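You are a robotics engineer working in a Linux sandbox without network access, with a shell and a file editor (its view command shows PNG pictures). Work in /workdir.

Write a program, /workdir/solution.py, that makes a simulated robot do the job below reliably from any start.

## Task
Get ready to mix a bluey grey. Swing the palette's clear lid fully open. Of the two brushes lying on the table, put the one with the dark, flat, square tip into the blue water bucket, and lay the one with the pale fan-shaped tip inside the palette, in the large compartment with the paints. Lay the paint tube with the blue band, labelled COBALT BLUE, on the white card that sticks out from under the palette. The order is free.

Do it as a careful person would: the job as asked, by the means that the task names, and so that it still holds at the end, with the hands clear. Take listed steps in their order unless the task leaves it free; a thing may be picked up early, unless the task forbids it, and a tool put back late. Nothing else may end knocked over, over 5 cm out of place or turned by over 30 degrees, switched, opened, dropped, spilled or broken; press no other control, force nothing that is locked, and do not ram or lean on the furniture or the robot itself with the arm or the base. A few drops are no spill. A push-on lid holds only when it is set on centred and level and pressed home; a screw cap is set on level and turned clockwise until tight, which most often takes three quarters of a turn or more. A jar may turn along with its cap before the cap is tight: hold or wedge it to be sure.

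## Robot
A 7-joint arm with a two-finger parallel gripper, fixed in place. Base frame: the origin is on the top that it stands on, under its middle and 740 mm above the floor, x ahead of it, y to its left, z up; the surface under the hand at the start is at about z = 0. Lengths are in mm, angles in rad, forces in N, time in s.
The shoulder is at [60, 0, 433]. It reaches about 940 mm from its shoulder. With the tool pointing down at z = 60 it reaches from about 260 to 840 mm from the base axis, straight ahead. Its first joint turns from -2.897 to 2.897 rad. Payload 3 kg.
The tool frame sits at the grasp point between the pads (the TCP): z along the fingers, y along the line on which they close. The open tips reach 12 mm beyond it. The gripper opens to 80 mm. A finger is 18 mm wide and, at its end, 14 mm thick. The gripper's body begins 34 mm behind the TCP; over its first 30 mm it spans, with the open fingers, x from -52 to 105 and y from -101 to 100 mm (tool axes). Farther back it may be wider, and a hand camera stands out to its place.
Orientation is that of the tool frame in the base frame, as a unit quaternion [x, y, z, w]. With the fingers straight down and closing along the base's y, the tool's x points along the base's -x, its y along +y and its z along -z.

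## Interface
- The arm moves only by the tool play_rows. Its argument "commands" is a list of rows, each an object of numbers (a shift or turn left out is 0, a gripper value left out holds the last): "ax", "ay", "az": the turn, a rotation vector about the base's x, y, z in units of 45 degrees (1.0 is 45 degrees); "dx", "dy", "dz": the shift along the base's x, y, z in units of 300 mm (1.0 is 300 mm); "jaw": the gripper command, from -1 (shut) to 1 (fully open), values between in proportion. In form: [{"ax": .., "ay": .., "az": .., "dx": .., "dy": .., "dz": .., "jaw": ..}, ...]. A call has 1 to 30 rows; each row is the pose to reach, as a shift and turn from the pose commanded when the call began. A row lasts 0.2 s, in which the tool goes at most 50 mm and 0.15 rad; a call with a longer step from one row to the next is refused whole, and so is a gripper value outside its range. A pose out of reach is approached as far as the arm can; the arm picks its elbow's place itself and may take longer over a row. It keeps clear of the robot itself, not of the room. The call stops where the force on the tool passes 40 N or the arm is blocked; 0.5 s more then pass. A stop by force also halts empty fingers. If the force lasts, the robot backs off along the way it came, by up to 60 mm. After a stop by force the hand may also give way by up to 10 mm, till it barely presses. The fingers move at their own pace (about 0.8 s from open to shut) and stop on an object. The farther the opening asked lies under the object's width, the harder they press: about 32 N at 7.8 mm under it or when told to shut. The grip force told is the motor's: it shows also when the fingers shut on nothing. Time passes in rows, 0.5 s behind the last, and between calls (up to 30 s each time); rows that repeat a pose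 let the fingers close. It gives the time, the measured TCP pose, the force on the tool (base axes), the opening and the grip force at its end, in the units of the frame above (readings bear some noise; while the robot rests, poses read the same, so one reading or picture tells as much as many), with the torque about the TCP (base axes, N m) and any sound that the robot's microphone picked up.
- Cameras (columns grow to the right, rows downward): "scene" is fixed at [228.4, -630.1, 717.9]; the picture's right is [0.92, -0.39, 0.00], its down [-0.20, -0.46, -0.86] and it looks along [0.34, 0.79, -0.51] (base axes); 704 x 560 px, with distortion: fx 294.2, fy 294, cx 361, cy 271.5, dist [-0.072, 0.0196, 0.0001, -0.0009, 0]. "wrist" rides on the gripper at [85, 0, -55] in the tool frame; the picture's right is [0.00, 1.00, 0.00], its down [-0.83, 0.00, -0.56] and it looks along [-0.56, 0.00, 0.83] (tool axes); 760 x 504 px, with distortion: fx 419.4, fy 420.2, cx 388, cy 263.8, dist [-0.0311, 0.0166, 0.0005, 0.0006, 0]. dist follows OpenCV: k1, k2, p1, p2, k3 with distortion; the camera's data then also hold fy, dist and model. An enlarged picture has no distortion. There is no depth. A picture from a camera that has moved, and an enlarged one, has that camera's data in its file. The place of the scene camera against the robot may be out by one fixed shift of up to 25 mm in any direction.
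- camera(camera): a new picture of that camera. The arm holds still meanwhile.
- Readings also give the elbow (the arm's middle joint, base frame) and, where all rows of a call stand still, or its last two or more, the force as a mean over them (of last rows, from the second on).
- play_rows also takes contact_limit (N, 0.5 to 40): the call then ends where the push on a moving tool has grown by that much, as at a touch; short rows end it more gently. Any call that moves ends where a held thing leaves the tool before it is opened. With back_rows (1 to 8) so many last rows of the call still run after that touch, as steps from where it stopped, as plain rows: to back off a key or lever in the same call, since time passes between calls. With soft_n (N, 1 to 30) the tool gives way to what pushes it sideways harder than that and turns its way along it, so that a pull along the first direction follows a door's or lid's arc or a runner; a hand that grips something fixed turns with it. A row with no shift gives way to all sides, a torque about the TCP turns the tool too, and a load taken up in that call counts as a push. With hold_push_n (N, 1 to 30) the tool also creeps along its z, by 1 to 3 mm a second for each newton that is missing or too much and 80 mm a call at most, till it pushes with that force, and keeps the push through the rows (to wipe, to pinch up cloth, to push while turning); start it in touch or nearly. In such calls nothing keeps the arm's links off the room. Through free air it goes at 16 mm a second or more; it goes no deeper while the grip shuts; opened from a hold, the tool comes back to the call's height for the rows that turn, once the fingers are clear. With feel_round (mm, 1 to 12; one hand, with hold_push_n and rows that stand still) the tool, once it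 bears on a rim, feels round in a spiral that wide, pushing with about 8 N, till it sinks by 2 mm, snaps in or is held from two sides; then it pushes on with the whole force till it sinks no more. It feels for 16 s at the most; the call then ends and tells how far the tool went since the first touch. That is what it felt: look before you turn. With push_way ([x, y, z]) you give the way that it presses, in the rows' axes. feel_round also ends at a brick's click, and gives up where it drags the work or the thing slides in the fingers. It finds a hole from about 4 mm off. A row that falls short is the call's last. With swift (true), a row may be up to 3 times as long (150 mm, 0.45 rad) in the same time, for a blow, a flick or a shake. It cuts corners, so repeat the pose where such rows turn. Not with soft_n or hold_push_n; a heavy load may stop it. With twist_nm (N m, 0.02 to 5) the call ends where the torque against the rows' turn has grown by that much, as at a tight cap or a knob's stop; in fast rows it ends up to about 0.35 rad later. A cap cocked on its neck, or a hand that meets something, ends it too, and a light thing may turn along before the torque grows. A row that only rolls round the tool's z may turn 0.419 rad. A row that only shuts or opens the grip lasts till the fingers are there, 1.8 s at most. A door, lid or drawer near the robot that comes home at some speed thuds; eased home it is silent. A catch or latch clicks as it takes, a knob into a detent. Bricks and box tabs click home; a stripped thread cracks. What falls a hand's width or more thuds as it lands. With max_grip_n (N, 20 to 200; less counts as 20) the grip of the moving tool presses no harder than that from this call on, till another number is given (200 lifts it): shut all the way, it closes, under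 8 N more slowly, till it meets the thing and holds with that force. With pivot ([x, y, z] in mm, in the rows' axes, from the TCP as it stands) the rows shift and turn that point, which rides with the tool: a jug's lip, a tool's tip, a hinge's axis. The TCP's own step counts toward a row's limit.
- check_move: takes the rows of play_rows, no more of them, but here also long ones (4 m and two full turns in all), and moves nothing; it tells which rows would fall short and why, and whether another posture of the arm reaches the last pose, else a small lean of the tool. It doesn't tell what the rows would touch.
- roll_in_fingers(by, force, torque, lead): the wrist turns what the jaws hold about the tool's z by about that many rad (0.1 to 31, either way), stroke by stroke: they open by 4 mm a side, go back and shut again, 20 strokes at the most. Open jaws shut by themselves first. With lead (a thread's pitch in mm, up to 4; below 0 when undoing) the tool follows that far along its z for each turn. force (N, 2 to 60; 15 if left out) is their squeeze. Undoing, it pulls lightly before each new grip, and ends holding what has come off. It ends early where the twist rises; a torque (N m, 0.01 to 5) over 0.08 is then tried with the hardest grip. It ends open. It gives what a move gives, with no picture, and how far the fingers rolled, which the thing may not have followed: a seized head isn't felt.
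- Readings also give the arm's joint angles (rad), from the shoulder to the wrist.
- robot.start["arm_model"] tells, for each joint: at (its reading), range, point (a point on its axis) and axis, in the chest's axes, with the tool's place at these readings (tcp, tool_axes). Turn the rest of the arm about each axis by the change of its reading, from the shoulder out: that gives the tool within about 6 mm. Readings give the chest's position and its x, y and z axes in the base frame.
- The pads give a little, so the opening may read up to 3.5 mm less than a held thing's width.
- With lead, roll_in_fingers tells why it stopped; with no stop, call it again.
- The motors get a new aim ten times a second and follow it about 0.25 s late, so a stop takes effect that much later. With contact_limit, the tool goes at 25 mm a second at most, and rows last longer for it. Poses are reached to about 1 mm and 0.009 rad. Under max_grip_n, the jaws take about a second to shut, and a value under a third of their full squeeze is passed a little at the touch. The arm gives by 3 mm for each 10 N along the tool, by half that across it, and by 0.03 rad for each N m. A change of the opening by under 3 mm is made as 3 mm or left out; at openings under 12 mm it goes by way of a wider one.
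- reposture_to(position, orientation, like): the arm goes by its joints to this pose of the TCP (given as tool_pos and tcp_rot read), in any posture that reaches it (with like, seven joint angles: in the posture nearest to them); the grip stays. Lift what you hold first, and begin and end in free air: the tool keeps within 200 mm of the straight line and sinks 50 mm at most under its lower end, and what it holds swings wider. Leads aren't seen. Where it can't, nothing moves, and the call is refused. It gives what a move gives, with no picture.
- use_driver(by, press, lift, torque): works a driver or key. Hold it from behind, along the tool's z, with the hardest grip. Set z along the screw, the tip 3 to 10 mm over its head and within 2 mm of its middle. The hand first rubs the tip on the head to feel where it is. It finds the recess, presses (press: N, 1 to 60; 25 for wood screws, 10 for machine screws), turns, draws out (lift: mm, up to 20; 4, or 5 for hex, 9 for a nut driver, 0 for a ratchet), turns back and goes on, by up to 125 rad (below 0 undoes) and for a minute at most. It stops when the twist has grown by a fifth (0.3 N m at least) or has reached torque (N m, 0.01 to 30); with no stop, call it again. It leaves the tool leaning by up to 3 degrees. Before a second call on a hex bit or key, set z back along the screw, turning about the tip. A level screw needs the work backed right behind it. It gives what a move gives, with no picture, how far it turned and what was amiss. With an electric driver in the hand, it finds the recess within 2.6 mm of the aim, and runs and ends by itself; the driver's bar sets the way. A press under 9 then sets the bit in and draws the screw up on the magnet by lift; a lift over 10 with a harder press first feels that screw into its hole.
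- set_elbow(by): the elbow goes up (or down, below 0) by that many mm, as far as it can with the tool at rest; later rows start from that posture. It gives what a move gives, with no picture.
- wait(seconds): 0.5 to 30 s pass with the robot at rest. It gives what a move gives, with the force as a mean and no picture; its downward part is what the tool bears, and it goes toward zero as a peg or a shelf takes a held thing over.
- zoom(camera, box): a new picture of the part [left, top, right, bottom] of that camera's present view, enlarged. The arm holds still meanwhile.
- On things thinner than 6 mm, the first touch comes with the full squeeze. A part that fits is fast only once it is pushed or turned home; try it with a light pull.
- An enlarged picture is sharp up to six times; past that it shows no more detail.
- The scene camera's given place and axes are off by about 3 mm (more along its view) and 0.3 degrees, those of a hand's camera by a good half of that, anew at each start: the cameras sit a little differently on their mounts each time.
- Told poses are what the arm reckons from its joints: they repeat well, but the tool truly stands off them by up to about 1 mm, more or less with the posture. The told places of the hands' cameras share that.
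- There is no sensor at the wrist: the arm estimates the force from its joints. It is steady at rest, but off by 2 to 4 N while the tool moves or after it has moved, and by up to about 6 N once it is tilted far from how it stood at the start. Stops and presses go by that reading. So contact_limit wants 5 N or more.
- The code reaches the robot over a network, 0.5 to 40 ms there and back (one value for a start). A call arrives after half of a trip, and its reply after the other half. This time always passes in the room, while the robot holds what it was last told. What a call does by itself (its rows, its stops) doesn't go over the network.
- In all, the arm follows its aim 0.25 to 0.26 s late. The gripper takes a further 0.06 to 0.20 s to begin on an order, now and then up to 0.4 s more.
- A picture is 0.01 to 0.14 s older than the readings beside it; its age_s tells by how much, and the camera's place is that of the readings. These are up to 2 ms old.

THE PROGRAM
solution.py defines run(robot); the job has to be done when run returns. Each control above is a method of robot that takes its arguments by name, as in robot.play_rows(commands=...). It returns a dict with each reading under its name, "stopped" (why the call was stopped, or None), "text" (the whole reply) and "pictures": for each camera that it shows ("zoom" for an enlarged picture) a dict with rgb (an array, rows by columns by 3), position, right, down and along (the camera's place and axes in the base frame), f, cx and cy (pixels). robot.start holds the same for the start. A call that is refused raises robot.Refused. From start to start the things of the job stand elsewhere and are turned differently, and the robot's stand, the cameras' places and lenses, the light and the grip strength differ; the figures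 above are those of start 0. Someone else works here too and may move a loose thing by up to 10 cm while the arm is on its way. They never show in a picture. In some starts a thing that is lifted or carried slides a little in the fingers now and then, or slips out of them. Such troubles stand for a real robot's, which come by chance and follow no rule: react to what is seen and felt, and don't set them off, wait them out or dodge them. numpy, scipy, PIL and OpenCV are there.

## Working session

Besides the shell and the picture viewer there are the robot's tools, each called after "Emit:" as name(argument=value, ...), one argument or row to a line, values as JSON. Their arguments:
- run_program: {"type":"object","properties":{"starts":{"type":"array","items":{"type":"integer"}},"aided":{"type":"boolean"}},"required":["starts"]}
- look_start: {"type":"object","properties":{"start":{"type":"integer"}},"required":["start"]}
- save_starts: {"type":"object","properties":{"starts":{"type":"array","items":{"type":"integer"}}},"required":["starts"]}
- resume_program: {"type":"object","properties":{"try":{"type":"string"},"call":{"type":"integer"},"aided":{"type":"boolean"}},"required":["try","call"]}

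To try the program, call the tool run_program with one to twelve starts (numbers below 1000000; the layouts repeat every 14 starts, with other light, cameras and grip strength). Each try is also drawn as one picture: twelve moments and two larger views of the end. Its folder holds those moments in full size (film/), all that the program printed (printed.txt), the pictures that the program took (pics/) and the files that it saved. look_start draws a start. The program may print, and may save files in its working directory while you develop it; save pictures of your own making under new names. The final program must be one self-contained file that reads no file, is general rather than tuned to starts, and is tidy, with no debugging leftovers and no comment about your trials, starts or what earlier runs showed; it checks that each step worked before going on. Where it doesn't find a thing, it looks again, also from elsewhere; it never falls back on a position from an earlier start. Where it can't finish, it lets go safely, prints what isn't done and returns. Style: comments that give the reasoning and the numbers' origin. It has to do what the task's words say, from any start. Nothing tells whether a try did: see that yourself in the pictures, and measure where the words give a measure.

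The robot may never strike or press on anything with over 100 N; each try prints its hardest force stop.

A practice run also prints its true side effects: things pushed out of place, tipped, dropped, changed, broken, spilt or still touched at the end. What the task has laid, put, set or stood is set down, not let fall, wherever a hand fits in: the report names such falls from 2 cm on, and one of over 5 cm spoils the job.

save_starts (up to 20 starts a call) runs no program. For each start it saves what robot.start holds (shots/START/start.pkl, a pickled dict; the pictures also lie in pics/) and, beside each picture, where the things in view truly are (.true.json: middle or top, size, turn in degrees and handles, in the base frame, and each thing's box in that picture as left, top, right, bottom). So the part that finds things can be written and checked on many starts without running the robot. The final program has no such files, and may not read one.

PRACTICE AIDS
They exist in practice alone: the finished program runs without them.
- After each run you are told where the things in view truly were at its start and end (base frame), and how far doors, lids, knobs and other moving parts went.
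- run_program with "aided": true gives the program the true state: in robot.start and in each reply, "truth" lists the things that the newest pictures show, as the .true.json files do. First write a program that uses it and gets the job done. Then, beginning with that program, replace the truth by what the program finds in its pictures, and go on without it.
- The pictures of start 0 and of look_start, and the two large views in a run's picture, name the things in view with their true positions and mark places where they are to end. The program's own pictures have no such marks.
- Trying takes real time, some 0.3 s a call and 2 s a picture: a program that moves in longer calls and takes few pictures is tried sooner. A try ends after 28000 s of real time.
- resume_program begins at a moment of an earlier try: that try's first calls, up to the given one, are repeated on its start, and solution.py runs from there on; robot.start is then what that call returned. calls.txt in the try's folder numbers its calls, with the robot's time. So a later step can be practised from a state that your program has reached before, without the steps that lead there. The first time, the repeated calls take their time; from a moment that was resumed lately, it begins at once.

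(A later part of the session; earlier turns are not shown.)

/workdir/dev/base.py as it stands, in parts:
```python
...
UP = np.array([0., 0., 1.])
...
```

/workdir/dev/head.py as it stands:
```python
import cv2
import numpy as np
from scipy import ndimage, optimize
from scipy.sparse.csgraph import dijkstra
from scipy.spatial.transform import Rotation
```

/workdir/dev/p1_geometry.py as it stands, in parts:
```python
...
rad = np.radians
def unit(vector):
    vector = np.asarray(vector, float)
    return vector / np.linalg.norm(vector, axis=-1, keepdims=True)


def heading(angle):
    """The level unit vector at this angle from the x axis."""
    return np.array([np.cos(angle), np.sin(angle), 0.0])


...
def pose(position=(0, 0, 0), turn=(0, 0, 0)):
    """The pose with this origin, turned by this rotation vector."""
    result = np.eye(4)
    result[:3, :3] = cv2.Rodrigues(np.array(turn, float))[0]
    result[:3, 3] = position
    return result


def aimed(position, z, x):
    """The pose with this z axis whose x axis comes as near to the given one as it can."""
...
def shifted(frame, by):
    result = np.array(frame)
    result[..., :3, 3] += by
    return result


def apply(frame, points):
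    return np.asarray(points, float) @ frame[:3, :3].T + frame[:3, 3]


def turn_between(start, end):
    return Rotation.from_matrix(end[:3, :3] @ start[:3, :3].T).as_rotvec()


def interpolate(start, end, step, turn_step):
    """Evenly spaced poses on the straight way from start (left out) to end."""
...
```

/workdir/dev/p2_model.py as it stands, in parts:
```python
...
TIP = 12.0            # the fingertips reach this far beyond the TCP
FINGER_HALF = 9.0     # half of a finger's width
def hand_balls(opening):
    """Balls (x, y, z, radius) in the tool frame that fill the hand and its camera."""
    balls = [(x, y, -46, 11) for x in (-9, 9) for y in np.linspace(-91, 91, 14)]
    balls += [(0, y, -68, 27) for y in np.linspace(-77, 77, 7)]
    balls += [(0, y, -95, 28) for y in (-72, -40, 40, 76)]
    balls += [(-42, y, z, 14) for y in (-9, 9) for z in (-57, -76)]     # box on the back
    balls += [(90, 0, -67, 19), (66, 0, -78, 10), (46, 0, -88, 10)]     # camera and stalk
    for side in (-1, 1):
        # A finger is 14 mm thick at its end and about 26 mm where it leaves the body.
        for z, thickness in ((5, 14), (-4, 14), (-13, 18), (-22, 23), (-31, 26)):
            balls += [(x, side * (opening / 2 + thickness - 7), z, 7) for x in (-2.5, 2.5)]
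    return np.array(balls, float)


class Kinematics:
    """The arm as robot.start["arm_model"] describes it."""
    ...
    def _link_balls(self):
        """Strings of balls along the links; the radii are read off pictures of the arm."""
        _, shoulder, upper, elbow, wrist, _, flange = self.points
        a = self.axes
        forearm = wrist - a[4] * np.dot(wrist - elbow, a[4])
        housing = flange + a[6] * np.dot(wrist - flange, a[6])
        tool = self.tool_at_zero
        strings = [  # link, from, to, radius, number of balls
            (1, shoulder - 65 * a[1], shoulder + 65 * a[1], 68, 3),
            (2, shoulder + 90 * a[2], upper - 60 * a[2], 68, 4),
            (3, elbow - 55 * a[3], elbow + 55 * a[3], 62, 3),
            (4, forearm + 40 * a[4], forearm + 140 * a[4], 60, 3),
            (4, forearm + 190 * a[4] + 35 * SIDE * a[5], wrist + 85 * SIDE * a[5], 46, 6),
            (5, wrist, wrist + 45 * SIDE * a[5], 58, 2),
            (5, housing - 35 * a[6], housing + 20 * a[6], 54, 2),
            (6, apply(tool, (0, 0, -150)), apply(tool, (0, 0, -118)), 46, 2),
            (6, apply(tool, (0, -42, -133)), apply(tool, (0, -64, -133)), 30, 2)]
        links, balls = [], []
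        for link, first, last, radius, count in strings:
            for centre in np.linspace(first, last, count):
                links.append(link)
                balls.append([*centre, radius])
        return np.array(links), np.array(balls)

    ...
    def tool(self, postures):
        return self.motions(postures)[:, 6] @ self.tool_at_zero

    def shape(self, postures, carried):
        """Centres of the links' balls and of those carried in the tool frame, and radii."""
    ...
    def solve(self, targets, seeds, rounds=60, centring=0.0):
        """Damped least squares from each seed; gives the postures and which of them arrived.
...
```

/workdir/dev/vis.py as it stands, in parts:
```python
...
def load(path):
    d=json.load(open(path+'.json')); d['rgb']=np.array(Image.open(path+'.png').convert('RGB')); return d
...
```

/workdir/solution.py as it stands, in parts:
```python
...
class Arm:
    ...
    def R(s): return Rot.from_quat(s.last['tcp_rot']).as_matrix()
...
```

View /workdir/tmp/m.png

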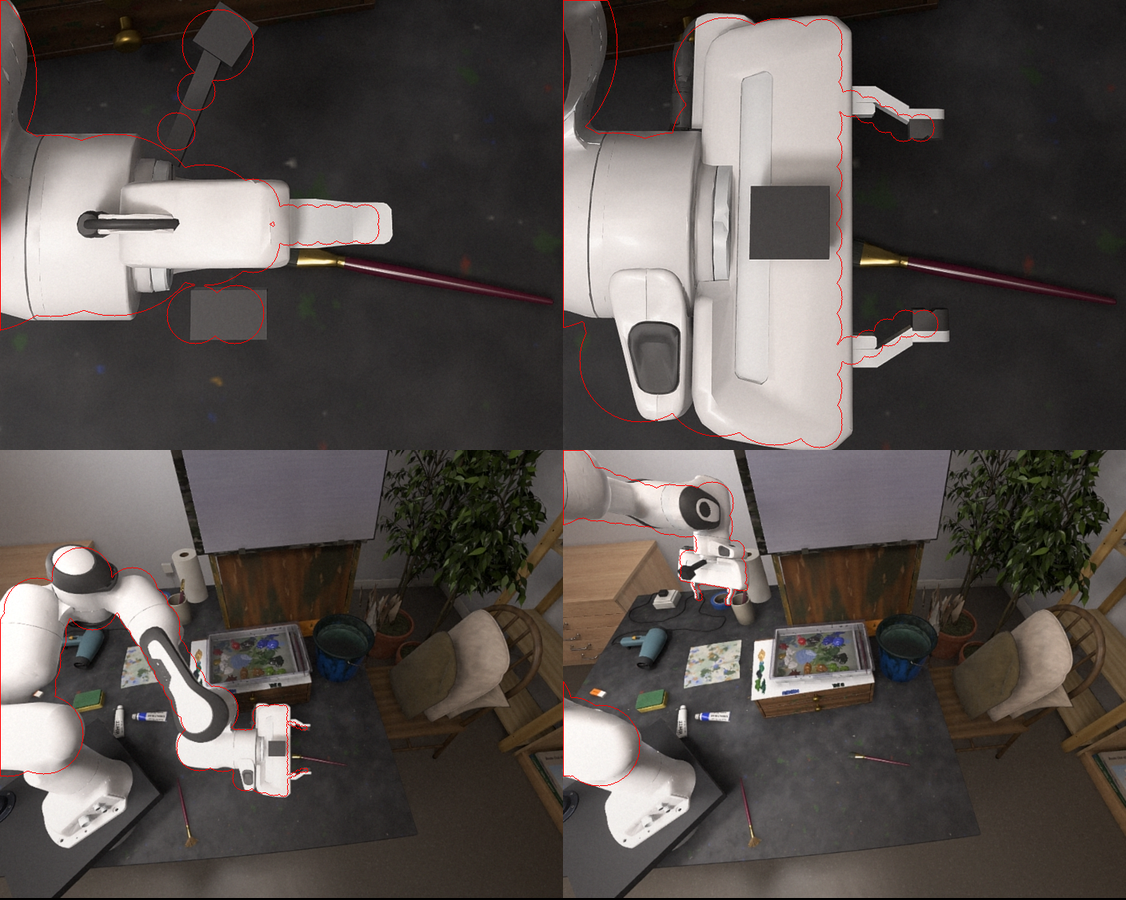

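```bash
cd /workdir; python3 - <<'E'
s=open('dev/p2_model.py').read()
s=s.replace("((5, 14), (-4, 14), (-13, 18), (-22, 23), (-31, 26))","((5, 14), (-4, 15), (-13, 21), (-22, 26), (-31, 26))")
s=s.replace("35 * SIDE * a[5]","35 * a[5]").replace("85 * SIDE * a[5]","85 * a[5]").replace("45 * SIDE * a[5]","45 * a[5]")
open('dev/p2_model.py','w').write(s)
E
cat > dev/p0_things.py <<'E'
# --------------------------------------------------------------------------------------
# The things' own measures (mm), taken from close pictures. The table is at z = 0.
# The frames of the card and of the palette's tray lie on the table under the tray's middle:
# x to the front (where the lid's tab is), y along the hinge towards the narrow compartment.
# --------------------------------------------------------------------------------------

CARD_Z = 153.0                                   # the card lies on a chest of drawers
CARD_X, CARD_Y = (-118.0, 127.0), (-226.5, 158.0)
TRAY_X, TRAY_Y, TRAY_RIM_Z = 107.0, 156.0, 186.0
TRAY_FLOOR_Z, PAINT_Z, DIVIDER_Y = 157.0, 166.0, 115.0

HINGE = (-113.0, 0.0, 166.0)
LID_LENGTH, LID_HALF_WIDTH = 229.0, 163.0        # from the hinge to the front skirt
LID_SKIRT, LID_TOP = 24.0, 38.0                  # over the hinge, with the lid shut
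TAB_END, TAB_UNDERSIDE = 239.0, 26.0             # likewise from and over the hinge
LID_OPEN = np.radians(109)

BUCKET_HEIGHT, BUCKET_FLOOR_Z = 186.0, 5.0
BUCKET_FOOT, BUCKET_MOUTH, BUCKET_RIM = 68.0, 97.0, 108.0     # radii

# A brush's frame is at its handle's end, with x towards the bristles.
HANDLE, FERRULE, BRUSH = 145.0, 178.0, 200.0     # where each part ends
BRUSH_AXIS_Z = 3.5
# The tube's frame is in the middle of its blue band, with x towards the crimp.
TUBE_CAP, TUBE_CRIMP, TUBE_WIDTH, TUBE_AXIS_Z = -38.0, 80.0, 28.0, 12.0


E
cat > dev/p3_room.py <<'E'
# --------------------------------------------------------------------------------------
# What the arm has to keep clear of, and the search for postures and ways that do.
# --------------------------------------------------------------------------------------

def box(frame, xs, ys, zs):
    """The signed distance from a box that is given by its spans in a frame."""
    spans = np.array([xs, ys, zs], float)
    middle, half = apply(frame, spans.mean(axis=1)), np.ptp(spans, axis=1) / 2

    def distance(points):
        x, y, z = (np.abs((points - middle) @ frame[:3, :3]) - half).T
        outside = np.maximum(x, 0) ** 2 + np.maximum(y, 0) ** 2 + np.maximum(z, 0) ** 2
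        return np.sqrt(outside) + np.minimum(np.maximum(np.maximum(x, y), z), 0)
    return distance


def turned_shape(centre, *outline):
    """The distance from a round thing; outline: (radius, z, radius, z, half thickness) lines."""
    def distance(points):
        radius = np.hypot(points[:, 0] - centre[0], points[:, 1] - centre[1])
        least = np.inf
        for r0, z0, r1, z1, half in outline:
            dr, dz = r1 - r0, z1 - z0
            part = np.clip(((radius - r0) * dr + (points[:, 2] - z0) * dz) / (dr**2 + dz**2), 0, 1)
            gap = np.hypot(radius - r0 - part * dr, points[:, 2] - z0 - part * dz) - half
            least = np.minimum(least, gap)
        return least
    return distance


def lid_frame(tray, angle):
    """The lid's frame: on the hinge, x towards the tab, z through the lid's top."""
    return tray @ pose(HINGE, (0, -angle, 0))


class Room:
    """Named solids, each a function that gives the distances of points from it."""

    def __init__(self, kinematics):
        base = np.eye(4)
        self.column = turned_shape(kinematics.shoulder, (0, 130, 0, 400, 88))
        self.solids = {
            "table": lambda points: points[:, 2],
            "stand": box(base, (-195, 150), (-135, 220), (0, 100)),
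            "post": turned_shape((-170, 165), (0, 100, 0, 1200, 45))}

    def set_furniture(self, card):
        """The chest under the card, the easel behind it and the cluttered ends of the table."""
        self.solids.update(
            chest=box(card, (-125, CARD_X[1]), CARD_Y, (0, CARD_Z)),
            knobs=box(card, (0, 146), (-50, -20), (25, 120)),
            easel=box(card, (-700, -183), (-110, 420), (0, 420)),
            canvas=box(card, (-700, -178), (-160, 460), (405, 1200)),
            clutter_behind=box(card, (-700, -330), (-1200, 0), (0, 300)),
            clutter_beside=box(card, (-700, 205), (-1200, -605), (0, 230)),
            chair=box(card, (-700, 260), (520, 1200), (0, 330)))

    def set_palette(self, tray, lid_angles):
        """The tray, and its lid at each of the angles at which it may stand."""
        xs, ys, zs = (-TRAY_X, TRAY_X), (-TRAY_Y, TRAY_Y), (CARD_Z, TRAY_RIM_Z)
        parts = [box(tray, xs, ys, (CARD_Z, TRAY_FLOOR_Z)),
                 box(tray, (TRAY_X - 6, TRAY_X), ys, zs),
                 box(tray, (-TRAY_X, 6 - TRAY_X), ys, zs),
                 box(tray, xs, (-TRAY_Y, 6 - TRAY_Y), zs),
                 box(tray, xs, (DIVIDER_Y - 3, TRAY_Y), zs),
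                 box(tray, (60, 125), (125, 145), (180, 196))]    # a brush handle juts out here
        leaves = [box(lid_frame(tray, angle), (-5, TAB_END), (-LID_HALF_WIDTH, LID_HALF_WIDTH),
                      (LID_SKIRT, LID_TOP)) for angle in lid_angles]
        self.solids["tray"] = lambda points: np.min([part(points) for part in parts], axis=0)
        self.solids["lid"] = lambda points: np.min([leaf(points) for leaf in leaves], axis=0)

    def set_bucket(self, centre):
        lip = BUCKET_HEIGHT - 6
        self.solids["bucket"] = turned_shape(
            centre, (BUCKET_FOOT, 0, BUCKET_MOUTH + 2, lip, 3),
            (BUCKET_MOUTH + 5, lip, BUCKET_RIM - 2, lip - 14, 6))


LINK_BERTH = 10.0     # the links are modelled more coarsely than the hand, and the elbow drifts
WAY_BERTH = 30.0      # kept from everything on the way between two places of work


class Planner:
    def __init__(self, kinematics):
        self.kinematics = kinematics
        self.room = Room(kinematics)
        self.random = np.random.default_rng(0)

    def clearance(self, postures, carried, ignore=()):
        """For each posture, the least gap to the room and between the arm's own parts.

        The solids in ignore are ignored by the fingers and what they hold only.
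        """
        postures = np.atleast_2d(postures)
        if len(postures) > 400:
            return np.concatenate([self.clearance(part, carried, ignore)
                                   for part in np.array_split(postures, len(postures) // 200)])
        centres, radii = self.kinematics.shape(postures, carried)
        links = np.r_[self.kinematics.links, np.full(len(carried), 7)]
        working = np.r_[np.zeros(len(self.kinematics.links), bool), carried[:, 2] > -35]
        padded = radii + LINK_BERTH * (links < 6)
        points = centres.reshape(-1, 3)
        gaps = self.room.column(points).reshape(len(postures), -1) - padded
        least = gaps[:, links >= 4].min(axis=1)
        for name, solid in self.room.solids.items():
            gaps = solid(points).reshape(len(postures), -1) - padded
            counted = (links > 1) & ~(working & (name in ignore))
            least = np.minimum(least, gaps[:, counted].min(axis=1))
        # The hand can fold back onto the upper arm, the elbow and the forearm. It always
        # stands close to the forearm's end, so this gap is counted twice as wide.
        outer, inner = links == 7, links <= 4
        apart = np.linalg.norm(centres[:, outer, None] - centres[:, None, inner], axis=-1)
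        apart -= radii[outer, None] + radii[None, inner]
        return np.minimum(least, 2 * apart.min(axis=(1, 2)) + 10)

    def seeds(self, targets, present):
        """Starting postures for each target: the present one and elbow-up ones facing it."""
        wrists = targets[:, :3, 3] - 210 * targets[:, :3, 2] - self.kinematics.shoulder
        family = [(0, 0.2, 0, 1.9, 0, 1.1, -0.8), (0, 0.2, 0, 1.9, 0, 1.1, 1.5),
                  (0, 0.2, 0, 1.9, 0, 1.1, -3.0), (-0.2, 0.4, 0, 1.9, 1.5, 1.2, 0),
                  (0.2, 0.4, 0, 1.9, -1.5, 1.2, -1.5)]
        seeds = np.tile(np.vstack([family, present]), (len(targets), 1, 1))
        seeds[:, :-1, 0] += np.arctan2(wrists[:, 1], wrists[:, 0])[:, None]
        return np.clip(seeds, self.kinematics.low + 0.1, self.kinematics.high - 0.1)

    def follow(self, tracks, key, present, carried, ignore=(), berth=2.0):
        """Postures that take the tool along tracks (candidates, waypoints, 4, 4).

        The hardest waypoint, key, is solved first. From there the joints move as little as
        they can, as the arm's own controller moves them. Gives for each solution the index
        of its track, its postures and a cost for its nearness to obstacles and joint limits.
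        """
        kinematics = self.kinematics
        tracks = np.array(tracks)
        seeds = self.seeds(tracks[:, key], present)
        index = np.repeat(np.arange(len(tracks)), seeds.shape[1])
        found, good = kinematics.solve(tracks[index, key], seeds.reshape(-1, 7), centring=0.3)
        _, distinct = np.unique(np.c_[index, np.round(found / 0.5)][good], axis=0,
                                return_index=True)
        index, found = index[good][distinct], found[good][distinct]
        count = tracks.shape[1]
        key %= count
        postures = np.repeat(found[:, None], count, axis=1)
        gap = np.full(len(index), np.inf)
        for at in [key, *range(key - 1, -1, -1), *range(key + 1, count)]:
            if not len(index):
                break
            before = postures[:, at + np.sign(key - at)]
            postures[:, at], good = kinematics.solve(tracks[index, at], before, rounds=25)
            good &= np.abs(postures[:, at] - before).max(axis=1) < 0.7
            good &= kinematics.slack(postures[:, at]) > 0.08
            gap = np.minimum(gap, self.clearance(postures[:, at], carried, ignore))
            good &= gap > berth
            index, postures, gap = index[good], postures[good], gap[good]
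        slack = kinematics.slack(postures).min(axis=1)
        # Below about 0.75 rad the elbow is nearly straight and the tool's path gets unsteady.
        stretch = np.maximum(0, 0.95 - postures[:, :, 3].min(axis=1))
        cost = (4 * np.maximum(0, 0.35 - slack) + 3 * stretch
                + 2 * np.exp(-(gap - berth) / 10) + 0.3 * np.abs(postures[:, key, 2]))
        return index, postures, cost

    def way(self, start, goal, carried, risk=None):
        """Postures from start to goal between which the joints can go straight, or None.

        A lazily checked road map. risk rates tool positions that the way should shun.
        """
        kinematics = self.kinematics
        ends = np.array([start, goal])
        end_gaps, end_tools = self.clearance(ends, carried), kinematics.tool(ends)

        def passable(postures):
            # Near its ends the way may be as tight as they are; the berth grows from there.
            travelled = np.abs(postures[:, None] - ends).max(axis=2)
            needed = np.minimum(WAY_BERTH, (end_gaps - 3 + 60 * travelled).min(axis=1))
            return self.clearance(postures, carried) >= needed

        nodes = ends
        for spread in (0.15, 0.35, 0.7):
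            backed = np.array([shifted(tool, up * UP - back * tool[:3, 2]) for tool in end_tools
                               for up in (0, 60, 130, 220) for back in (0, 80)])
            backed, good = kinematics.solve(backed, np.repeat(ends, 8, axis=0))
            pairs = self.random.choice(np.vstack([ends, backed[good]]), (160, 2))
            mixed = pairs[:, 0] + self.random.random((160, 1)) * (pairs[:, 1] - pairs[:, 0])
            fresh = np.vstack([backed[good], mixed + self.random.normal(0, spread, mixed.shape)])
            fresh = fresh[kinematics.slack(fresh) > 0.08]
            nodes = np.vstack([nodes, fresh[passable(fresh)]])
            lengths = np.linalg.norm((nodes[:, None] - nodes) * (1.5, 1.5, 1, 1, .7, .7, .4), axis=2)
            if risk is not None:
                first, second = np.triu_indices(len(nodes))
                rated = np.zeros_like(lengths)
                for part in (1 / 6, 1 / 2, 5 / 6):
                    between = nodes[first] + part * (nodes[second] - nodes[first])
                    rated[first, second] += risk(kinematics.tool(between)) / 3
                lengths *= 1 + np.maximum(rated, rated.T)
            lengths += 0.25                      # each halt costs a little
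            checked = set()
            for _ in range(250):
                _, previous = dijkstra(lengths, indices=1, return_predecessors=True)
                if previous[0] < 0:
                    break
                chain = [0]
                while chain[-1] != 1:
                    chain.append(previous[chain[-1]])
                for a, b in zip(chain, chain[1:]):
                    steps = int(np.abs(nodes[a] - nodes[b]).max() / 0.025) + 2
                    if (a, b) in checked or passable(np.linspace(nodes[a], nodes[b], steps)).all():
                        checked.add((a, b))
                    else:
                        lengths[a, b] = lengths[b, a] = np.inf
                        break
                else:
                    return nodes[chain]
        return None


E
cat > dev/layouts.py <<'E'
import json,pickle,numpy as np
def layout(i):
    seen={}
    for cam in ['scene','wrist']:
        for t in json.load(open(f'/workdir/shots/{i}/pics/000_{cam}.true.json'))['things']:
            if t['name']=='palette' and 'top' not in t: continue
            seen[t['name']]=t
    return pickle.load(open(f'/workdir/shots/{i}/start.pkl','rb')),seen
E
cat > tmp/b.py <<'E'
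import sys,time; sys.path.insert(0,'dev')
from layouts import *
for f in('head','p0_things','p1_geometry','p2_model','p3_room'): exec(open(f'dev/{f}.py').read())
rng=np.random.default_rng(0)
def grasp(g,tilt,side):
    z=np.array([np.sin(tilt),0,-np.cos(tilt)]); h=TIP*np.cos(tilt)+FINGER_HALF*abs(np.sin(tilt))+0.5-BRUSH_AXIS_Z
    corner=-TIP*np.sin(tilt)+FINGER_HALF*np.cos(tilt)*np.sign(tilt)*(abs(tilt)>0.1)
    return aimed((g+corner,0,h),z,(side,0,0))
for i in map(int,sys.argv[1:]):
    st,T=layout(i); K=Kinematics(st); P=Planner(K)
    tr=pose([*T['palette']['top'][:2],0],UP*rad(T['palette']['yaw']-0.3)); P.room.set_furniture(tr); P.room.set_palette(tr,[LID_OPEN])
    c=np.array([*T['water bucket']['centre'][:2],0]); P.room.set_bucket(c)
    print('start',i,'dist',np.hypot(*(c-K.shoulder)[:2]).round())
    for tilt,side in ((0,1),(0,-1),(20,1),(20,-1),(30,-1),(35,1),(45,1)):
        G=grasp(18,rad(tilt),side); Gi=np.linalg.inv(G); t0=time.time()
        N=6000; r=58*np.sqrt(rng.random(N)); a=rng.random(N)*2*np.pi; gap=rng.choice([2,12,22,32,42],N)
        tip=np.c_[r*np.cos(a),r*np.sin(a),BUCKET_FLOOR_Z+gap]; lean=rad(rng.uniform(5,45,N)); az=rng.random(N)*2*np.pi; roll=rng.random(N)*2*np.pi
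        hd=np.c_[np.cos(az),np.sin(az),0*az]; up=hd*np.sin(lean)[:,None]+UP*np.cos(lean)[:,None]
        # topple
        L=rad(np.arange(0,70,1.)); end=tip[:,None,:2]+hd[:,None,:2]*(np.minimum(BRUSH,181/np.cos(L))*np.sin(L))[None,:,None]; ez=np.minimum(186,5+BRUSH*np.cos(L))
        hit=np.linalg.norm(end,axis=2)>(BUCKET_FOOT+(BUCKET_MOUTH-BUCKET_FOOT)*ez/186-3); Lr=L[hit.argmax(1)]
        fall=gap+100*np.maximum(0,np.cos(lean)-np.cos(Lr))
        B=np.zeros((N,4,4)); B[:,3,3]=1; x=-up; y0=unit(np.cross(UP,x)); z0=np.cross(x,y0); y=y0*np.cos(roll)[:,None]+z0*np.sin(roll)[:,None]
        B[:,:3,0]=x;B[:,:3,1]=y;B[:,:3,2]=np.cross(x,y);B[:,:3,3]=c+tip+up*BRUSH
        tools=B@G; wr=tools[:,:3,3]-210*tools[:,:3,2]; ok=np.linalg.norm(wr-K.shoulder,axis=1)<800
        carried=np.vstack([hand_balls(16),np.c_[apply(Gi,[(s,0,0) for s in np.linspace(0,190,12)]),np.full(12,3)]])
        idx=np.nonzero(ok)[0]; pts=(carried[:,:3]@tools[idx,:3,:3].transpose(0,2,1)+tools[idx,None,:3,3]).reshape(-1,3)
        g=np.min([s(pts) for s in P.room.solids.values()],axis=0).reshape(len(idx),-1)-carried[:,3]
        idx=idx[g.min(1)>5] if len(idx) else idx; idx=idx[np.argsort(fall[idx])][:300]
        if not len(idx): print('  ',tilt,side,'none');continue
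        k,Q,cost=P.follow(tools[idx][:,None],0,st['joint angles'],carried,berth=5)
        if not len(k): print('  ',tilt,side,'no ik');continue
        b=np.argmin(fall[idx][k]+3*cost); j=idx[k[b]]
        print('  ',tilt,side,'n',len(set(k)),'n<20',len(set(k[fall[idx][k]<20])),'fall',fall[j].round(),'gap',gap[j],'lean',np.degrees(lean[j]).round(),'tool pitch',np.degrees(np.arcsin(-tools[j,2,2])).round(),'y.z',tools[j,2,1].round(2),'q',Q[b,0].round(2),'cost',cost[b].round(1),round(time.time()-t0,1))
E
python3 tmp/b.py 0 1 5 10 13 2>&1 | grep -v Warn
```

```text
start 0 dist 779.0
   0 1 n 84 n<20 0 fall 25.0 gap 22 lean 23.0 tool pitch 23.0 y.z 0.03 q [-0.33  1.11  0.02  1.09  2.38  0.28 -2.47] cost 1.5 0.5
   0 -1 n 104 n<20 0 fall 20.0 gap 12 lean 25.0 tool pitch 24.0 y.z 0.12 q [-0.53  1.18  0.17  1.05  1.33  0.89  0.93] cost 1.6 0.4
   20 1 n 153 n<20 11 fall 12.0 gap 12 lean 11.0 tool pitch 31.0 y.z -0.01 q [-0.07  1.29 -0.28  0.84  2.17 -0.03 -1.85] cost 2.1 0.5
   20 -1 n 280 n<20 37 fall 5.0 gap 2 lean 13.0 tool pitch 32.0 y.z 0.1 q [-0.34  1.12  0.08  1.11  1.83  0.25  0.94] cost 1.4 0.7
   30 -1 n 287 n<20 59 fall 5.0 gap 2 lean 12.0 tool pitch 42.0 y.z 0.01 q [-0.46  1.22  0.09  0.86  0.8   1.24  1.16] cost 1.1 0.6
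   35 1 n 270 n<20 45 fall 4.0 gap 2 lean 5.0 tool pitch 40.0 y.z 0.04 q [-0.41  1.12  0.06  1.08  1.11  0.75 -1.75] cost 1.7 0.6
   45 1 n 285 n<20 92 fall 4.0 gap 2 lean 23.0 tool pitch 68.0 y.z -0.02 q [-0.29  1.13 -0.11  1.03 -0.25  0.71  0.88] cost 1.3 0.6
start 1 dist 847.0
   0 1 n 28 n<20 0 fall 28.0 gap 22 lean 16.0 tool pitch 16.0 y.z -0.06 q [-0.5   1.21  0.46  1.04  1.84  0.4  -2.54] cost 1.9 0.3
   0 -1 n 39 n<20 0 fall 24.0 gap 22 lean 15.0 tool pitch 15.0 y.z -0.01 q [-0.45  1.22  0.43  1.02  1.86  0.43  0.68] cost 1.5 0.3
   20 1 n 77 n<20 1 fall 14.0 gap 12 lean 27.0 tool pitch 47.0 y.z 0.03 q [-0.07  1.32 -0.44  0.84 -0.37  0.61  1.34] cost 1.9 0.3
   20 -1 n 200 n<20 8 fall 11.0 gap 2 lean 13.0 tool pitch 29.0 y.z -0.15 q [-0.33  1.29  0.24  0.87  1.46  0.26  1.44] cost 2.0 0.6
   30 -1 n 266 n<20 25 fall 4.0 gap 2 lean 16.0 tool pitch 46.0 y.z 0.06 q [-0.13  1.25 -0.16  0.89  1.14  0.61  1.63] cost 2.1 0.6
   35 1 n 216 n<20 12 fall 5.0 gap 2 lean 10.0 tool pitch 45.0 y.z -0.03 q [-0.17  1.4  -0.25  0.66 -0.48  0.5   1.01] cost 2.3 0.5
   45 1 n 289 n<20 19 fall 6.0 gap 2 lean 16.0 tool pitch 60.0 y.z -0.07 q [-0.32  1.23  0.17  0.86  0.33  0.72 -1.18] cost 1.2 0.6
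start 5 dist 824.0
   0 1 n 45 n<20 1 fall 19.0 gap 12 lean 26.0 tool pitch 26.0 y.z 0.11 q [-1.38  1.23  0.16  0.97  1.26  0.92 -1.91] cost 1.6 0.3
   0 -1 n 82 n<20 0 fall 23.0 gap 12 lean 22.0 tool pitch 21.0 y.z 0.12 q [-1.39  1.27  0.19  0.92  1.48  0.7   0.95] cost 1.9 0.4
   20 1 n 131 n<20 9 fall 15.0 gap 12 lean 28.0 tool pitch 47.0 y.z 0.08 q [-1.2   1.26  0.05  0.96  0.47  0.22 -0.53] cost 0.9 0.4
   20 -1 n 266 n<20 15 fall 6.0 gap 2 lean 17.0 tool pitch 35.0 y.z 0.14 q [-1.26  1.37 -0.    0.7   1.2   0.7   1.32] cost 2.1 0.6
   30 -1 n 277 n<20 37 fall 4.0 gap 2 lean 20.0 tool pitch 49.0 y.z 0.04 q [-1.07  1.29 -0.33  0.85 -0.44  0.64 -1.92] cost 1.3 0.6
   35 1 n 275 n<20 29 fall 5.0 gap 2 lean 10.0 tool pitch 44.0 y.z 0.09 q [-1.3   1.26  0.14  0.95  0.59  0.19 -0.74] cost 1.3 0.6
   45 1 n 293 n<20 55 fall 6.0 gap 2 lean 7.0 tool pitch 52.0 y.z -0.03 q [-1.11  1.15 -0.11  1.05  0.86  0.46 -1.15] cost 0.9 0.6
start 10 dist 963.0
   0 1 no ik
   0 -1 no ik
   20 1 no ik
   20 -1 n 1 n<20 0 fall 44.0 gap 42 lean 7.0 tool pitch 19.0 y.z 0.13 q [-1.22  1.3   0.21  0.79  1.49  0.59  1.03] cost 2.5 0.2
   30 -1 n 19 n<20 0 fall 25.0 gap 22 lean 5.0 tool pitch 30.0 y.z -0.09 q [-0.95  1.46 -0.3   0.54 -0.89  0.76 -1.43] cost 3.5 0.2
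   35 1 n 9 n<20 0 fall 26.0 gap 22 lean 12.0 tool pitch 40.0 y.z -0.18 q [-1.28  1.44  0.38  0.57  0.52  0.66 -1.55] cost 2.5 0.1
   45 1 n 6 n<20 0 fall 42.0 gap 42 lean 22.0 tool pitch 24.0 y.z 0.13 q [-1.3   1.43  0.1   0.58  1.33  0.64 -1.59] cost 2.2 0.1
start 13 dist 845.0
   0 1 n 31 n<20 0 fall 26.0 gap 22 lean 7.0 tool pitch -3.0 y.z 0.11 q [ 0.27  1.22  0.14  1.12  1.78  1.26 -2.29] cost 1.5 0.3
   0 -1 n 41 n<20 0 fall 29.0 gap 22 lean 19.0 tool pitch 18.0 y.z 0.04 q [0.53 1.28 0.22 0.87 1.6  0.58 0.99] cost 1.4 0.2
   20 1 n 92 n<20 2 fall 14.0 gap 12 lean 5.0 tool pitch 25.0 y.z -0.02 q [ 0.56  1.29  0.12  0.84  1.36  0.77 -1.95] cost 1.8 0.3
   20 -1 n 174 n<20 12 fall 5.0 gap 2 lean 23.0 tool pitch 42.0 y.z -0.12 q [ 0.71  1.32 -0.11  0.78  1.15  0.74  1.73] cost 2.0 0.5
   30 -1 n 251 n<20 22 fall 7.0 gap 2 lean 8.0 tool pitch 38.0 y.z 0.03 q [ 0.65  1.12 -0.01  1.1   1.28  0.69  1.27] cost 1.3 0.6
   35 1 n 220 n<20 18 fall 5.0 gap 2 lean 10.0 tool pitch 44.0 y.z 0.07 q [ 0.68  1.4  -0.06  0.73  0.29  0.21 -0.17] cost 2.1 0.5
   45 1 n 279 n<20 27 fall 5.0 gap 2 lean 25.0 tool pitch 68.0 y.z -0.13 q [ 0.66  1.25  0.1   0.81  0.17  0.76 -1.03] cost 1.6 0.6
```

```bash
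cd /workdir; cat > dev/p4_arm.py <<'E'
# --------------------------------------------------------------------------------------
# Moving the arm.
# --------------------------------------------------------------------------------------

class Setback(Exception):
    """A step did not go as planned; the thing has to be looked for again."""


class Arm:
    def __init__(self, robot):
        self.robot = robot
        self.reading = robot.start
        self.kinematics = Kinematics(robot.start)
        self.planner = Planner(self.kinematics)
        self.load = None          # balls in the tool frame for the thing held, if any
        self.least_width = 0.0    # an opening under this tells that the thing is gone

    @property
    def tool(self):
        result = pose(self.reading["tool_pos"])
        result[:3, :3] = Rotation.from_quat(self.reading["tcp_rot"]).as_matrix()
        return result

    @property
    def posture(self):
        return np.array(self.reading["joint angles"], float)

    @property
    def width(self):
        return max(0.0, self.reading["gripper_width"])

    def carried(self):
        hand = hand_balls(self.width)
        return hand if self.load is None else np.vstack([hand, self.load])

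    def _take(self, reply):
        """Notes a reply's readings; gives why the call was stopped, or None."""
        self.reading = reply
        trace(self, reply)  #DEV
        if self.load is not None and self.width < self.least_width:
            self.load = None
            raise Setback("it slipped out of the fingers")
        return reply["stopped"]

    def _rows(self, poses, opening=None):
        # Rows count from the commanded pose, which is the measured one to about 1 mm.
        here, rows = self.tool, []
        for target in poses:
            values = np.r_[(target[:3, 3] - here[:3, 3]) / 300, turn_between(here, target) / rad(45)]
            row = dict(zip(("dx", "dy", "dz", "ax", "ay", "az"), values.tolist()))
            if opening is not None:
                row["jaw"] = opening / 40 - 1
            rows.append(row)
        return rows

    def glide(self, targets, step=25.0, **options):
        """Goes straight through the targets, step mm to a row; gives why it stopped, or None."""
        poses = [self.tool]
        for target in targets:
            poses += interpolate(poses[-1], target, step, min(0.12, step / 150))
        for first in range(1, len(poses), 30):
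            stopped = self._take(self.robot.play_rows(
                commands=self._rows(poses[first:first + 30]), **options))
            if stopped:
                return stopped
        return None

    def settle(self, target, within=0.7, **options):
        """Takes out what the last move fell short by."""
        for _ in range(3):
            if np.linalg.norm(self.tool[:3, 3] - target[:3, 3]) < within:
                return None
            stopped = self.glide([target], step=3, **options)
            if stopped:
                return stopped
        return None

    def in_reach(self, targets):
        """Whether the controller itself can follow these poses from where it is."""
        return "would fall short" not in self.robot.check_move(commands=self._rows(targets))

    def set_opening(self, opening, **options):
        self._take(self.robot.play_rows(commands=self._rows([self.tool], opening), **options))

    def wait(self, seconds):
        self._take(self.robot.wait(seconds=seconds))

    def travel(self, goal, risk=None):
        """Goes to a posture along a clear way, in hops short enough to be straight."""
        for _ in range(4):
            way = self.planner.way(self.posture, goal, self.carried(), risk)
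            if way is None:
                raise Setback("no clear way was found")
            try:
                if not any(self._hop(posture) for posture in self._hops(way)):
                    return
            except self.robot.Refused as error:
                print("REFUSED", error)  #DEV
                continue
            if np.linalg.norm(self.reading["force"]) > 15:
                break
        raise Setback("the arm was stopped on its way")

    def _hops(self, way):
        for first, last in zip(way, way[1:]):
            tcp = self.kinematics.tool(np.linspace(first, last, 12))[:, :3, 3]
            length = np.linalg.norm(np.diff(tcp, axis=0), axis=1).sum()
            count = int(max(length / 280, np.abs(last - first)[:6].max() / 0.9)) + 1
            yield from np.linspace(first, last, count + 1)[1:]

    def _hop(self, posture):
        target = self.kinematics.tool(posture)[0]
        return self._take(self.robot.reposture_to(
            position=target[:3, 3].tolist(), like=posture.tolist(),
            orientation=Rotation.from_matrix(target[:3, :3]).as_quat().tolist()))

    def picture(self, camera, window=None):
        if window is None:
            return Picture(self.robot.camera(camera=camera)["pictures"][camera])
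        return Picture(self.robot.zoom(camera=camera, box=window)["pictures"]["zoom"])


E
cat > dev/trace.py <<'E'
KNOWN = {'stopped', 'text', 'time', 'tool_pos', 'tcp_rot', 'force', 'torque', 'gripper_width', 'grip_force', 'joint angles', 'elbow', 'chest position', 'chest axes', 'truth', 'pictures', 'arm_model'}
def trace(arm, o):
    extra = {k: v for k, v in o.items() if k not in KNOWN and not k.startswith('joints allow')}
    if o['stopped'] or extra:
        print('  !', o['time'], o['stopped'], extra, o['tool_pos'], o['force'], o['gripper_width'], flush=True)
def truth_of(o, name):
    for t in o.get('truth', []):
        if t['name'] == name and 'centre' in t: return t
    for t in o.get('truth', []):
        if t['name'] == name: return t

E
cat > dev/y1.py <<'E'
def brush_grasp(at, tilt, side):
    z = np.array([np.sin(tilt), 0, -np.cos(tilt)])
    height = TIP * np.cos(tilt) + FINGER_HALF * abs(np.sin(tilt)) + 0.3 - BRUSH_AXIS_Z
    corner = -TIP * np.sin(tilt) + FINGER_HALF * np.cos(tilt) * np.sign(tilt) * (abs(tilt) > 0.1)
    return aimed((at + corner, 0, height), z, (side, 0, 0))
def brush_balls(G):
    return np.c_[apply(np.linalg.inv(G), [(s, 0, 0) for s in np.linspace(0, 195, 12)]), np.full(12, 3)]
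def run(robot):
    arm = Arm(robot); P = arm.planner; st = robot.start; K = arm.kinematics
    t = truth_of(st, 'palette'); tray = pose([*(t.get('top') or t['centre'])[:2], 0], UP * rad(t['yaw'] - 0.3))
    P.room.set_furniture(tray); P.room.set_palette(tray, [0])
    c = np.array([*truth_of(st, 'water bucket')['centre'][:2], 0]); P.room.set_bucket(c)
    def say(tag, *names):
        o = arm.reading; s = ''
        for n in names:
            t = truth_of(o, n)
            if t:
                s += f" | {n} {t['centre']} {t.get('yaw')} {t.get('tilt')} {t.get('now', '')}"
                if arm.load is not None: s += f" inhand {apply(np.linalg.inv(arm.tool), t['centre']).round(1)}"
        print(tag, o['time'], o['tool_pos'], 'F', o['force'], 'w', o['gripper_width'], o['grip_force'], s, flush=True)
    def best(tracks, key, carried, ignore=(), extra=None, berth=2):
        k, Q, cost = P.follow(tracks, key, arm.posture, carried, ignore, berth)
        if not len(k): raise Setback('no plan')
        cost = cost + 0.15 * np.linalg.norm(Q[:, 0] - arm.posture, axis=1) + (0 if extra is None else np.array(extra)[k])
        b = np.argmin(cost); print('   plan', k[b], 'of', len(set(k)), 'cost', cost[b].round(2), Q[b, key].round(2)); return k[b], Q[b]
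    # lid
    tracks = []; ex = []
    for yaw in (0, 15, 30):
      for slide in (0, -60):
        p = rad(15); R = tray @ pose(turn=UP * rad(-yaw)) @ aimed((0, 0, 0), (-np.cos(p), 0, -np.sin(p)), UP)
        hook = np.array([FINGER_HALF, -14 * np.sign(yaw), TIP])
        hook[1] = 14 * np.sign(yaw) * np.sign(-(R[:3, 1] @ tray[:3, 0]))
        def at(th, r, n, y=0):
            T = R.copy(); T[:3, 3] = apply(lid_frame(tray, rad(th)), (r, y, n)) - R[:3, :3] @ hook; return T
        y0 = -10 * np.sign(yaw)
        tracks.append([at(0, 275, 17, y0), at(0, 224, 17, y0), at(3, 224, 22, y0), at(12, 224, 24, y0), at(24, 218, 27, y0)] + [at(th, r, 29.5, y0 + slide * min(1, (th - 24) / 50)) for th, r in ((36, 208), (48, 203), (60, 200), (70, 200), (80, 200), (88, 200))] + [shifted(at(88, 200, 29.5, y0 + slide), 70 * tray[:3, 0])])
        ex.append(yaw / 40 + abs(slide) / 200)
    k, Q = best(tracks, 1, hand_balls(0), ('lid', 'tray'), ex); tr = tracks[k]
    arm.set_opening(0); arm.travel(Q[0]); arm.glide(tr[:1]); arm.glide(tr[1:2], step=5, contact_limit=8); say('under', 'palette lid')
    arm.glide(tr[2:3], step=2); say('lift', 'palette lid', 'palette')
    arm.glide(tr[3:9], step=14); say('70', 'palette lid'); arm.glide(tr[9:11], step=5); arm.wait(1); say('88', 'palette lid', 'palette'); arm.glide(tr[11:])
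    P.room.set_palette(tray, [LID_OPEN])
    def brush_pose(name):
        t = truth_of(robot.camera(camera='scene'), name) or truth_of(st, name); h = heading(rad(t['yaw']))
        return pose(np.array([*t['centre'][:2], BRUSH_AXIS_Z]) - 100 * h, UP * rad(t['yaw']))
    def tube_pose(name):
        t = truth_of(robot.camera(camera='scene'), name) or truth_of(st, name); a = rad(t['yaw'] + 90)
        return pose(np.array([*t['centre'][:2], TUBE_AXIS_Z]) - 26 * heading(a), UP * a)
    def pick(name, finder, Gs, ex, opening, balls, least):
        B = finder(name)
        tracks = [[shifted(B @ G, h * UP) for h in (110, 55, 0)] for G in Gs]
        k, Q = best(tracks, 2, hand_balls(opening), ('table',), ex); G = Gs[k]
        arm.set_opening(opening); arm.travel(Q[0]); B2 = finder(name)
        if np.abs(B2 - B).max() > 3: print('  MOVED', name, (B2 - B)[:3, 3].round()); return pick(name, finder, Gs, ex, opening, balls, least)
        arm.glide([shifted(B @ G, 25 * UP)]); say('above', name); arm.glide([B @ G], step=4, contact_limit=7); arm.settle(B @ G, contact_limit=7); say('down', name)
        print('   wanted', (B @ G)[:3, 3].round(1))
        arm.set_opening(0, max_grip_n=GRIP[name]); say('shut', name)
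        if arm.width < least: raise Setback('missed')
        arm.load, arm.least_width = balls(G), least; say('held', name)
        arm.glide([shifted(arm.tool, 15 * UP)], step=5); say('lift15', name); arm.glide([shifted(arm.tool, 70 * UP)]); robot.camera(camera='wrist'); say('lifted', name)
        return G
    def place(name, tracks, ex, ignore, open_by):
        k, Q = best(tracks, -1, arm.carried(), ignore, ex); tr = tracks[k]
        arm.travel(Q[0]); say('carried', name); arm.glide(tr[:-1], step=15); arm.glide(tr[-1:], step=5, contact_limit=7); say('lowered', name)
        robot.camera(camera='wrist'); robot.camera(camera='scene')
        arm.load = None; arm.set_opening(arm.width + open_by); arm.wait(1); say('released', name)
        arm.glide(tr[-2::-1], step=12); say('clear', name); robot.camera(camera='wrist')
    GRIP = {'fan stippler brush': 200, 'flat brush': 200, 'paint tube': 20}
    def tube():
        name = 'paint tube'
        Gs = [aimed((4, 0, 4), -UP, (s, 0, 0)) for s in (1, -1)]
        G = pick(name, tube_pose, Gs, None, 46, lambda G: np.c_[apply(np.linalg.inv(G), [(s, 0, 0) for s in (-25, 0, 25, 50, 70)]), np.full(5, 12)], 10)
        tracks = [[shifted(tray @ pose((x - 20 * np.cos(a), -199.5, CARD_Z + TUBE_AXIS_Z + 1), UP * a) @ G, h * UP) for h in (70, 25, 0)] for x in (10, 35) for a in (0, np.pi)]
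        place(name, tracks, None, ('chest', 'tray'), 7)
    def fan():
        name = 'fan stippler brush'
        Gs = [brush_grasp(110, 0, s) for s in (1, -1)]
        G = pick(name, brush_pose, Gs, None, 30, brush_balls, 1.5)
        tracks = [[shifted(tray @ pose((10, -20 - 100 * np.sin(a), PAINT_Z + BRUSH_AXIS_Z), UP * a) @ G, h * UP) for h in (80, 25, 0)] for a in (np.pi / 2, -np.pi / 2)]
        place(name, tracks, None, (), 14)
    def flat():
        name = 'flat brush'
        Gs = [brush_grasp(18, rad(t), s) for t, s in ((28, -1), (35, 1), (20, -1), (20, 1))]
        G = pick(name, brush_pose, Gs, [0, 0.3, 0.6, 1], 30, brush_balls, 1.0)
        rng = np.random.default_rng(0)
        N = 12000; r = 58 * np.sqrt(rng.random(N)); a = rng.random(N) * 2 * np.pi; gap = rng.uniform(2, 40, N) + EXTRA_GAP
        tip = np.c_[r * np.cos(a), r * np.sin(a), BUCKET_FLOOR_Z + gap]; lean = rad(rng.uniform(8, 40, N)); az = rng.random(N) * 2 * np.pi; roll = rng.random(N) * 2 * np.pi
        hd = np.c_[np.cos(az), np.sin(az), 0 * az]; up = hd * np.sin(lean)[:, None] + UP * np.cos(lean)[:, None]
        L = rad(np.arange(0, 70, 1.)); end = tip[:, None, :2] + hd[:, None, :2] * (np.minimum(BRUSH, 181 / np.cos(L)) * np.sin(L))[None, :, None]; ez = np.minimum(186, 5 + BRUSH * np.cos(L))
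        hit = np.linalg.norm(end, axis=2) > (BUCKET_FOOT + (BUCKET_MOUTH - BUCKET_FOOT) * ez / 186 - 3); Lr = L[hit.argmax(1)]
        fall = gap + 100 * np.maximum(0, np.cos(lean) - np.cos(Lr))
        B = np.zeros((N, 4, 4)); B[:, 3, 3] = 1; x = -up; y0 = unit(np.cross(UP, x)); z0 = np.cross(x, y0); y = y0 * np.cos(roll)[:, None] + z0 * np.sin(roll)[:, None]
        B[:, :3, 0] = x; B[:, :3, 1] = y; B[:, :3, 2] = np.cross(x, y); B[:, :3, 3] = c + tip + up * BRUSH
        tools = B @ G; idx = np.nonzero(np.linalg.norm(tools[:, :3, 3] - 210 * tools[:, :3, 2] - K.shoulder, axis=1) < 800)[0]
        carried = np.vstack([hand_balls(18), brush_balls(G)])
        pts = (carried[:, :3] @ tools[idx, :3, :3].transpose(0, 2, 1) + tools[idx, None, :3, 3]).reshape(-1, 3)
        g = np.min([s(pts) for s in P.room.solids.values()], axis=0).reshape(len(idx), -1) - carried[:, 3]
        idx = idx[g.min(1) > 6]; idx = idx[np.argsort(fall[idx])][:200]
        tracks = [[shifted(tools[j], h * UP) for h in (215, 160, 110, 65, 25, 0)] for j in idx]
        k, Q = best(tracks, -1, carried, ('table',), fall[idx] / 8, 5); j = idx[k]; print('   fall', fall[j].round(), 'gap', gap[j].round(), 'lean', np.degrees(lean[j]).round(), 'planned centre', apply(B[j], (100, 0, 0)).round())
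        place(name, [tracks[k]], None, ('table',), 14)
    for f in STEPS:
        for attempt in range(2):
            try: locals()[f](); break
            except Setback as e:
                print('SETBACK', f, e); arm.load = None; say('after', 'flat brush', 'fan stippler brush', 'paint tube'); arm.glide([shifted(arm.tool, 60 * UP)])
STEPS = ['tube', 'fan', 'flat']; EXTRA_GAP = 0
E
cat > dev/mk.sh <<'E'
#!/bin/bash
# mk.sh extra files...
cd /workdir; cat dev/head.py dev/trace.py dev/p0_things.py dev/p1_geometry.py dev/p2_model.py dev/p3_room.py dev/p4_arm.py "$@" > solution.py
E
chmod +x dev/mk.sh; dev/mk.sh dev/y1.py
```

```text
(no output)
```

Emit:
run_program(
  starts=[0],
  aided=true,
)

```text
start 0: the program ran to its end; ended at 82 s after 61 calls; force stops 0; side effects: none; picture: runs/009_start0/film.png
truly, at the start (base frame, mm): palette lid middle [587.0, -8.0, 197.0], turned to 0.3 degrees (shut 0.0, open 109.0); flat brush middle [613.0, -454.0, 5.0], turned -56.0 degrees; water bucket middle [798.0, -251.0, 93.0], turned -124.0 degrees; fan stippler brush middle [250.0, -115.0, 4.0], turned 7.0 degrees; palette top [588.0, -6.0, 158.0], turned -130.0 degrees; paint tube middle [230.0, 194.0, 8.0], turned -135.0 degrees; test board middle [560.0, 13.0, 151.0], turned -130.0 degrees
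truly, at the end (base frame, mm): palette lid middle [705.0, 132.0, 265.0], turned to 109.0 degrees (shut 0.0, open 109.0); water bucket middle [798.0, -251.0, 93.0], turned -124.0 degrees; fan stippler brush middle [570.0, 2.0, 163.0], turned 143.0 degrees; palette top [589.0, -6.0, 158.0], turned -130.0 degrees; paint tube middle [230.0, 194.0, 8.0], turned -135.0 degrees; test board middle [560.0, 13.0, 151.0], turned -130.0 degrees; rigger brush middle [684.0, -102.0, 174.0], turned 50.0 degrees; detail brush middle [697.0, -103.0, 161.0], turned 50.0 degrees; round brush middle [684.0, -87.0, 161.0], turned 50.0 degrees; bucket handle middle [867.0, -298.0, 110.0], turned to -36.0 degrees (shut -36.0, open 100.0); easel frame middle [865.0, 96.0, 537.0], turned to 0.0 degrees (shut 0.0, open 7.0); canvas middle [856.0, 73.0, 638.0], turned -130.0 degrees; palette middle [589.0, -6.0, 169.0], turned -130.0 degrees
truly, parts that move: palette lid turns from 0 (shut) to 109 (open) degrees: 0.3 at the start, 0.3 to 109 on the way, 109 at the end; upper paint drawer slides from 0 (shut) to 155 (open) mm: 0 at the start, 0 to 0 on the way, 0 at the end; lower paint drawer slides from 0 (shut) to 155 (open) mm: 0 at the start, 0 to 0 on the way, 0 at the end; bucket handle turns from -36 (shut) to 100 (open) degrees: -36 at the start, -36 to -36 on the way, -36 at the end; easel frame turns from 0 (shut) to 7 (open) degrees: 0 at the start, 0 to 0 on the way, 0 at the end
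] 139.0 0  inhand [-9.  -0.6  8.6]
lowered 47.7 [558.5, 5.1, 179.0] F [1.0, -0.1, 3.7] w 7.7 32.0  | fan stippler brush [565.0, -1.0, 170.0] 140.0 0  inhand [-8.9 -0.5  9. ]
  ! 48.7 None {'mean force': [1.02, -0.14, 3.72]} [558.4, 5.1, 179.0] [1.0, -0.1, 3.7] 21.8
  ! 50.2 None {'mean force': [1.01, -0.14, 3.75]} [558.4, 5.1, 179.0] [1.0, -0.1, 3.7] 21.8
released 50.2 [558.4, 5.1, 179.0] F [1.0, -0.1, 3.7] w 21.8 0.1  | fan stippler brush [570.0, 2.0, 163.0] 143.0 15 
clear 52.3 [558.6, 6.1, 258.5] F [2.1, -0.3, -0.2] w 21.8 0.0  | fan stippler brush [570.0, 2.0, 163.0] 143.0 15 
   plan 2 of 4 cost 0.99 [-0.52  1.02 -0.17  1.85 -0.37 -0.05  0.76]
  ! 53.3 None {'mean force': [2.04, -0.3, -0.29]} [558.6, 6.0, 258.4] [2.0, -0.3, -0.3] 29.7
above 58.2 [569.9, -389.8, 40.5] F [2.1, -0.9, 1.1] w 29.7 0.0  | flat brush [613.0, -454.0, 5.0] -56.0 0 
down 60.1 [570.0, -389.8, 14.9] F [1.8, -0.7, 1.3] w 29.7 0.1  | flat brush [613.0, -454.0, 5.0] -56.0 0 
   wanted [ 569.6 -389.6   14.7]
  ! 61.5 None {'mean force': [1.93, -0.71, 1.0]} [570.1, -389.8, 14.8] [2.0, -0.7, 1.0] 4.9
shut 61.5 [570.1, -389.8, 14.8] F [2.0, -0.7, 1.0] w 4.9 31.9  | flat brush [613.0, -454.0, 5.0] -56.0 0 
held 61.5 [570.1, -389.8, 14.8] F [2.0, -0.7, 1.0] w 4.9 31.9  | flat brush [613.0, -454.0, 5.0] -56.0 0  inhand [-69.5   0.   35.1]
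lift15 62.8 [569.2, -389.3, 29.3] F [1.8, 0.2, -0.3] w 4.9 32.2  | flat brush [612.0, -454.0, 19.0] -56.0 0  inhand [-69.7  -0.4  35.6]
lifted 63.9 [569.4, -388.9, 99.3] F [3.7, -1.5, 0.3] w 4.9 32.1  | flat brush [612.0, -454.0, 89.0] -56.0 0  inhand [-69.8  -0.7  35.9]
   plan 10 of 193 cost 2.85 [-0.47  1.    0.1   1.33  1.34  0.87  1.07]
   fall 13.0 gap 8.0 lean 11.0 planned centre [ 816. -200.  111.]
   plan 0 of 1 cost 1.01 [-0.47  1.    0.1   1.33  1.34  0.87  1.07]
carried 69.5 [820.6, -202.2, 404.7] F [0.5, -3.6, -0.6] w 4.9 32.1  | flat brush [814.0, -202.0, 326.0] -159.0 80  inhand [-70.7   0.3  35.3]
lowered 74.9 [820.7, -201.8, 188.9] F [2.5, -2.4, 1.9] w 4.9 32.1  | flat brush [814.0, -201.0, 111.0] -161.0 80  inhand [-69.8   0.4  35.3]
  ! 75.9 None {'mean force': [2.5, -2.4, 1.91]} [820.7, -201.9, 188.9] [2.5, -2.4, 1.9] 18.7
  ! 77.4 None {'mean force': [2.5, -2.4, 1.92]} [820.7, -201.8, 188.9] [2.4, -2.4, 1.9] 18.7
released 77.4 [820.7, -201.8, 188.9] F [2.4, -2.4, 1.9] w 18.7 0.0  | flat brush [818.0, -213.0, 84.0] -176.0 52 
clear 82.1 [821.1, -201.5, 404.2] F [0.5, -2.9, -1.4] w 18.7 0.0  | flat brush [808.0, -240.0, 63.0] 167.0 35
```

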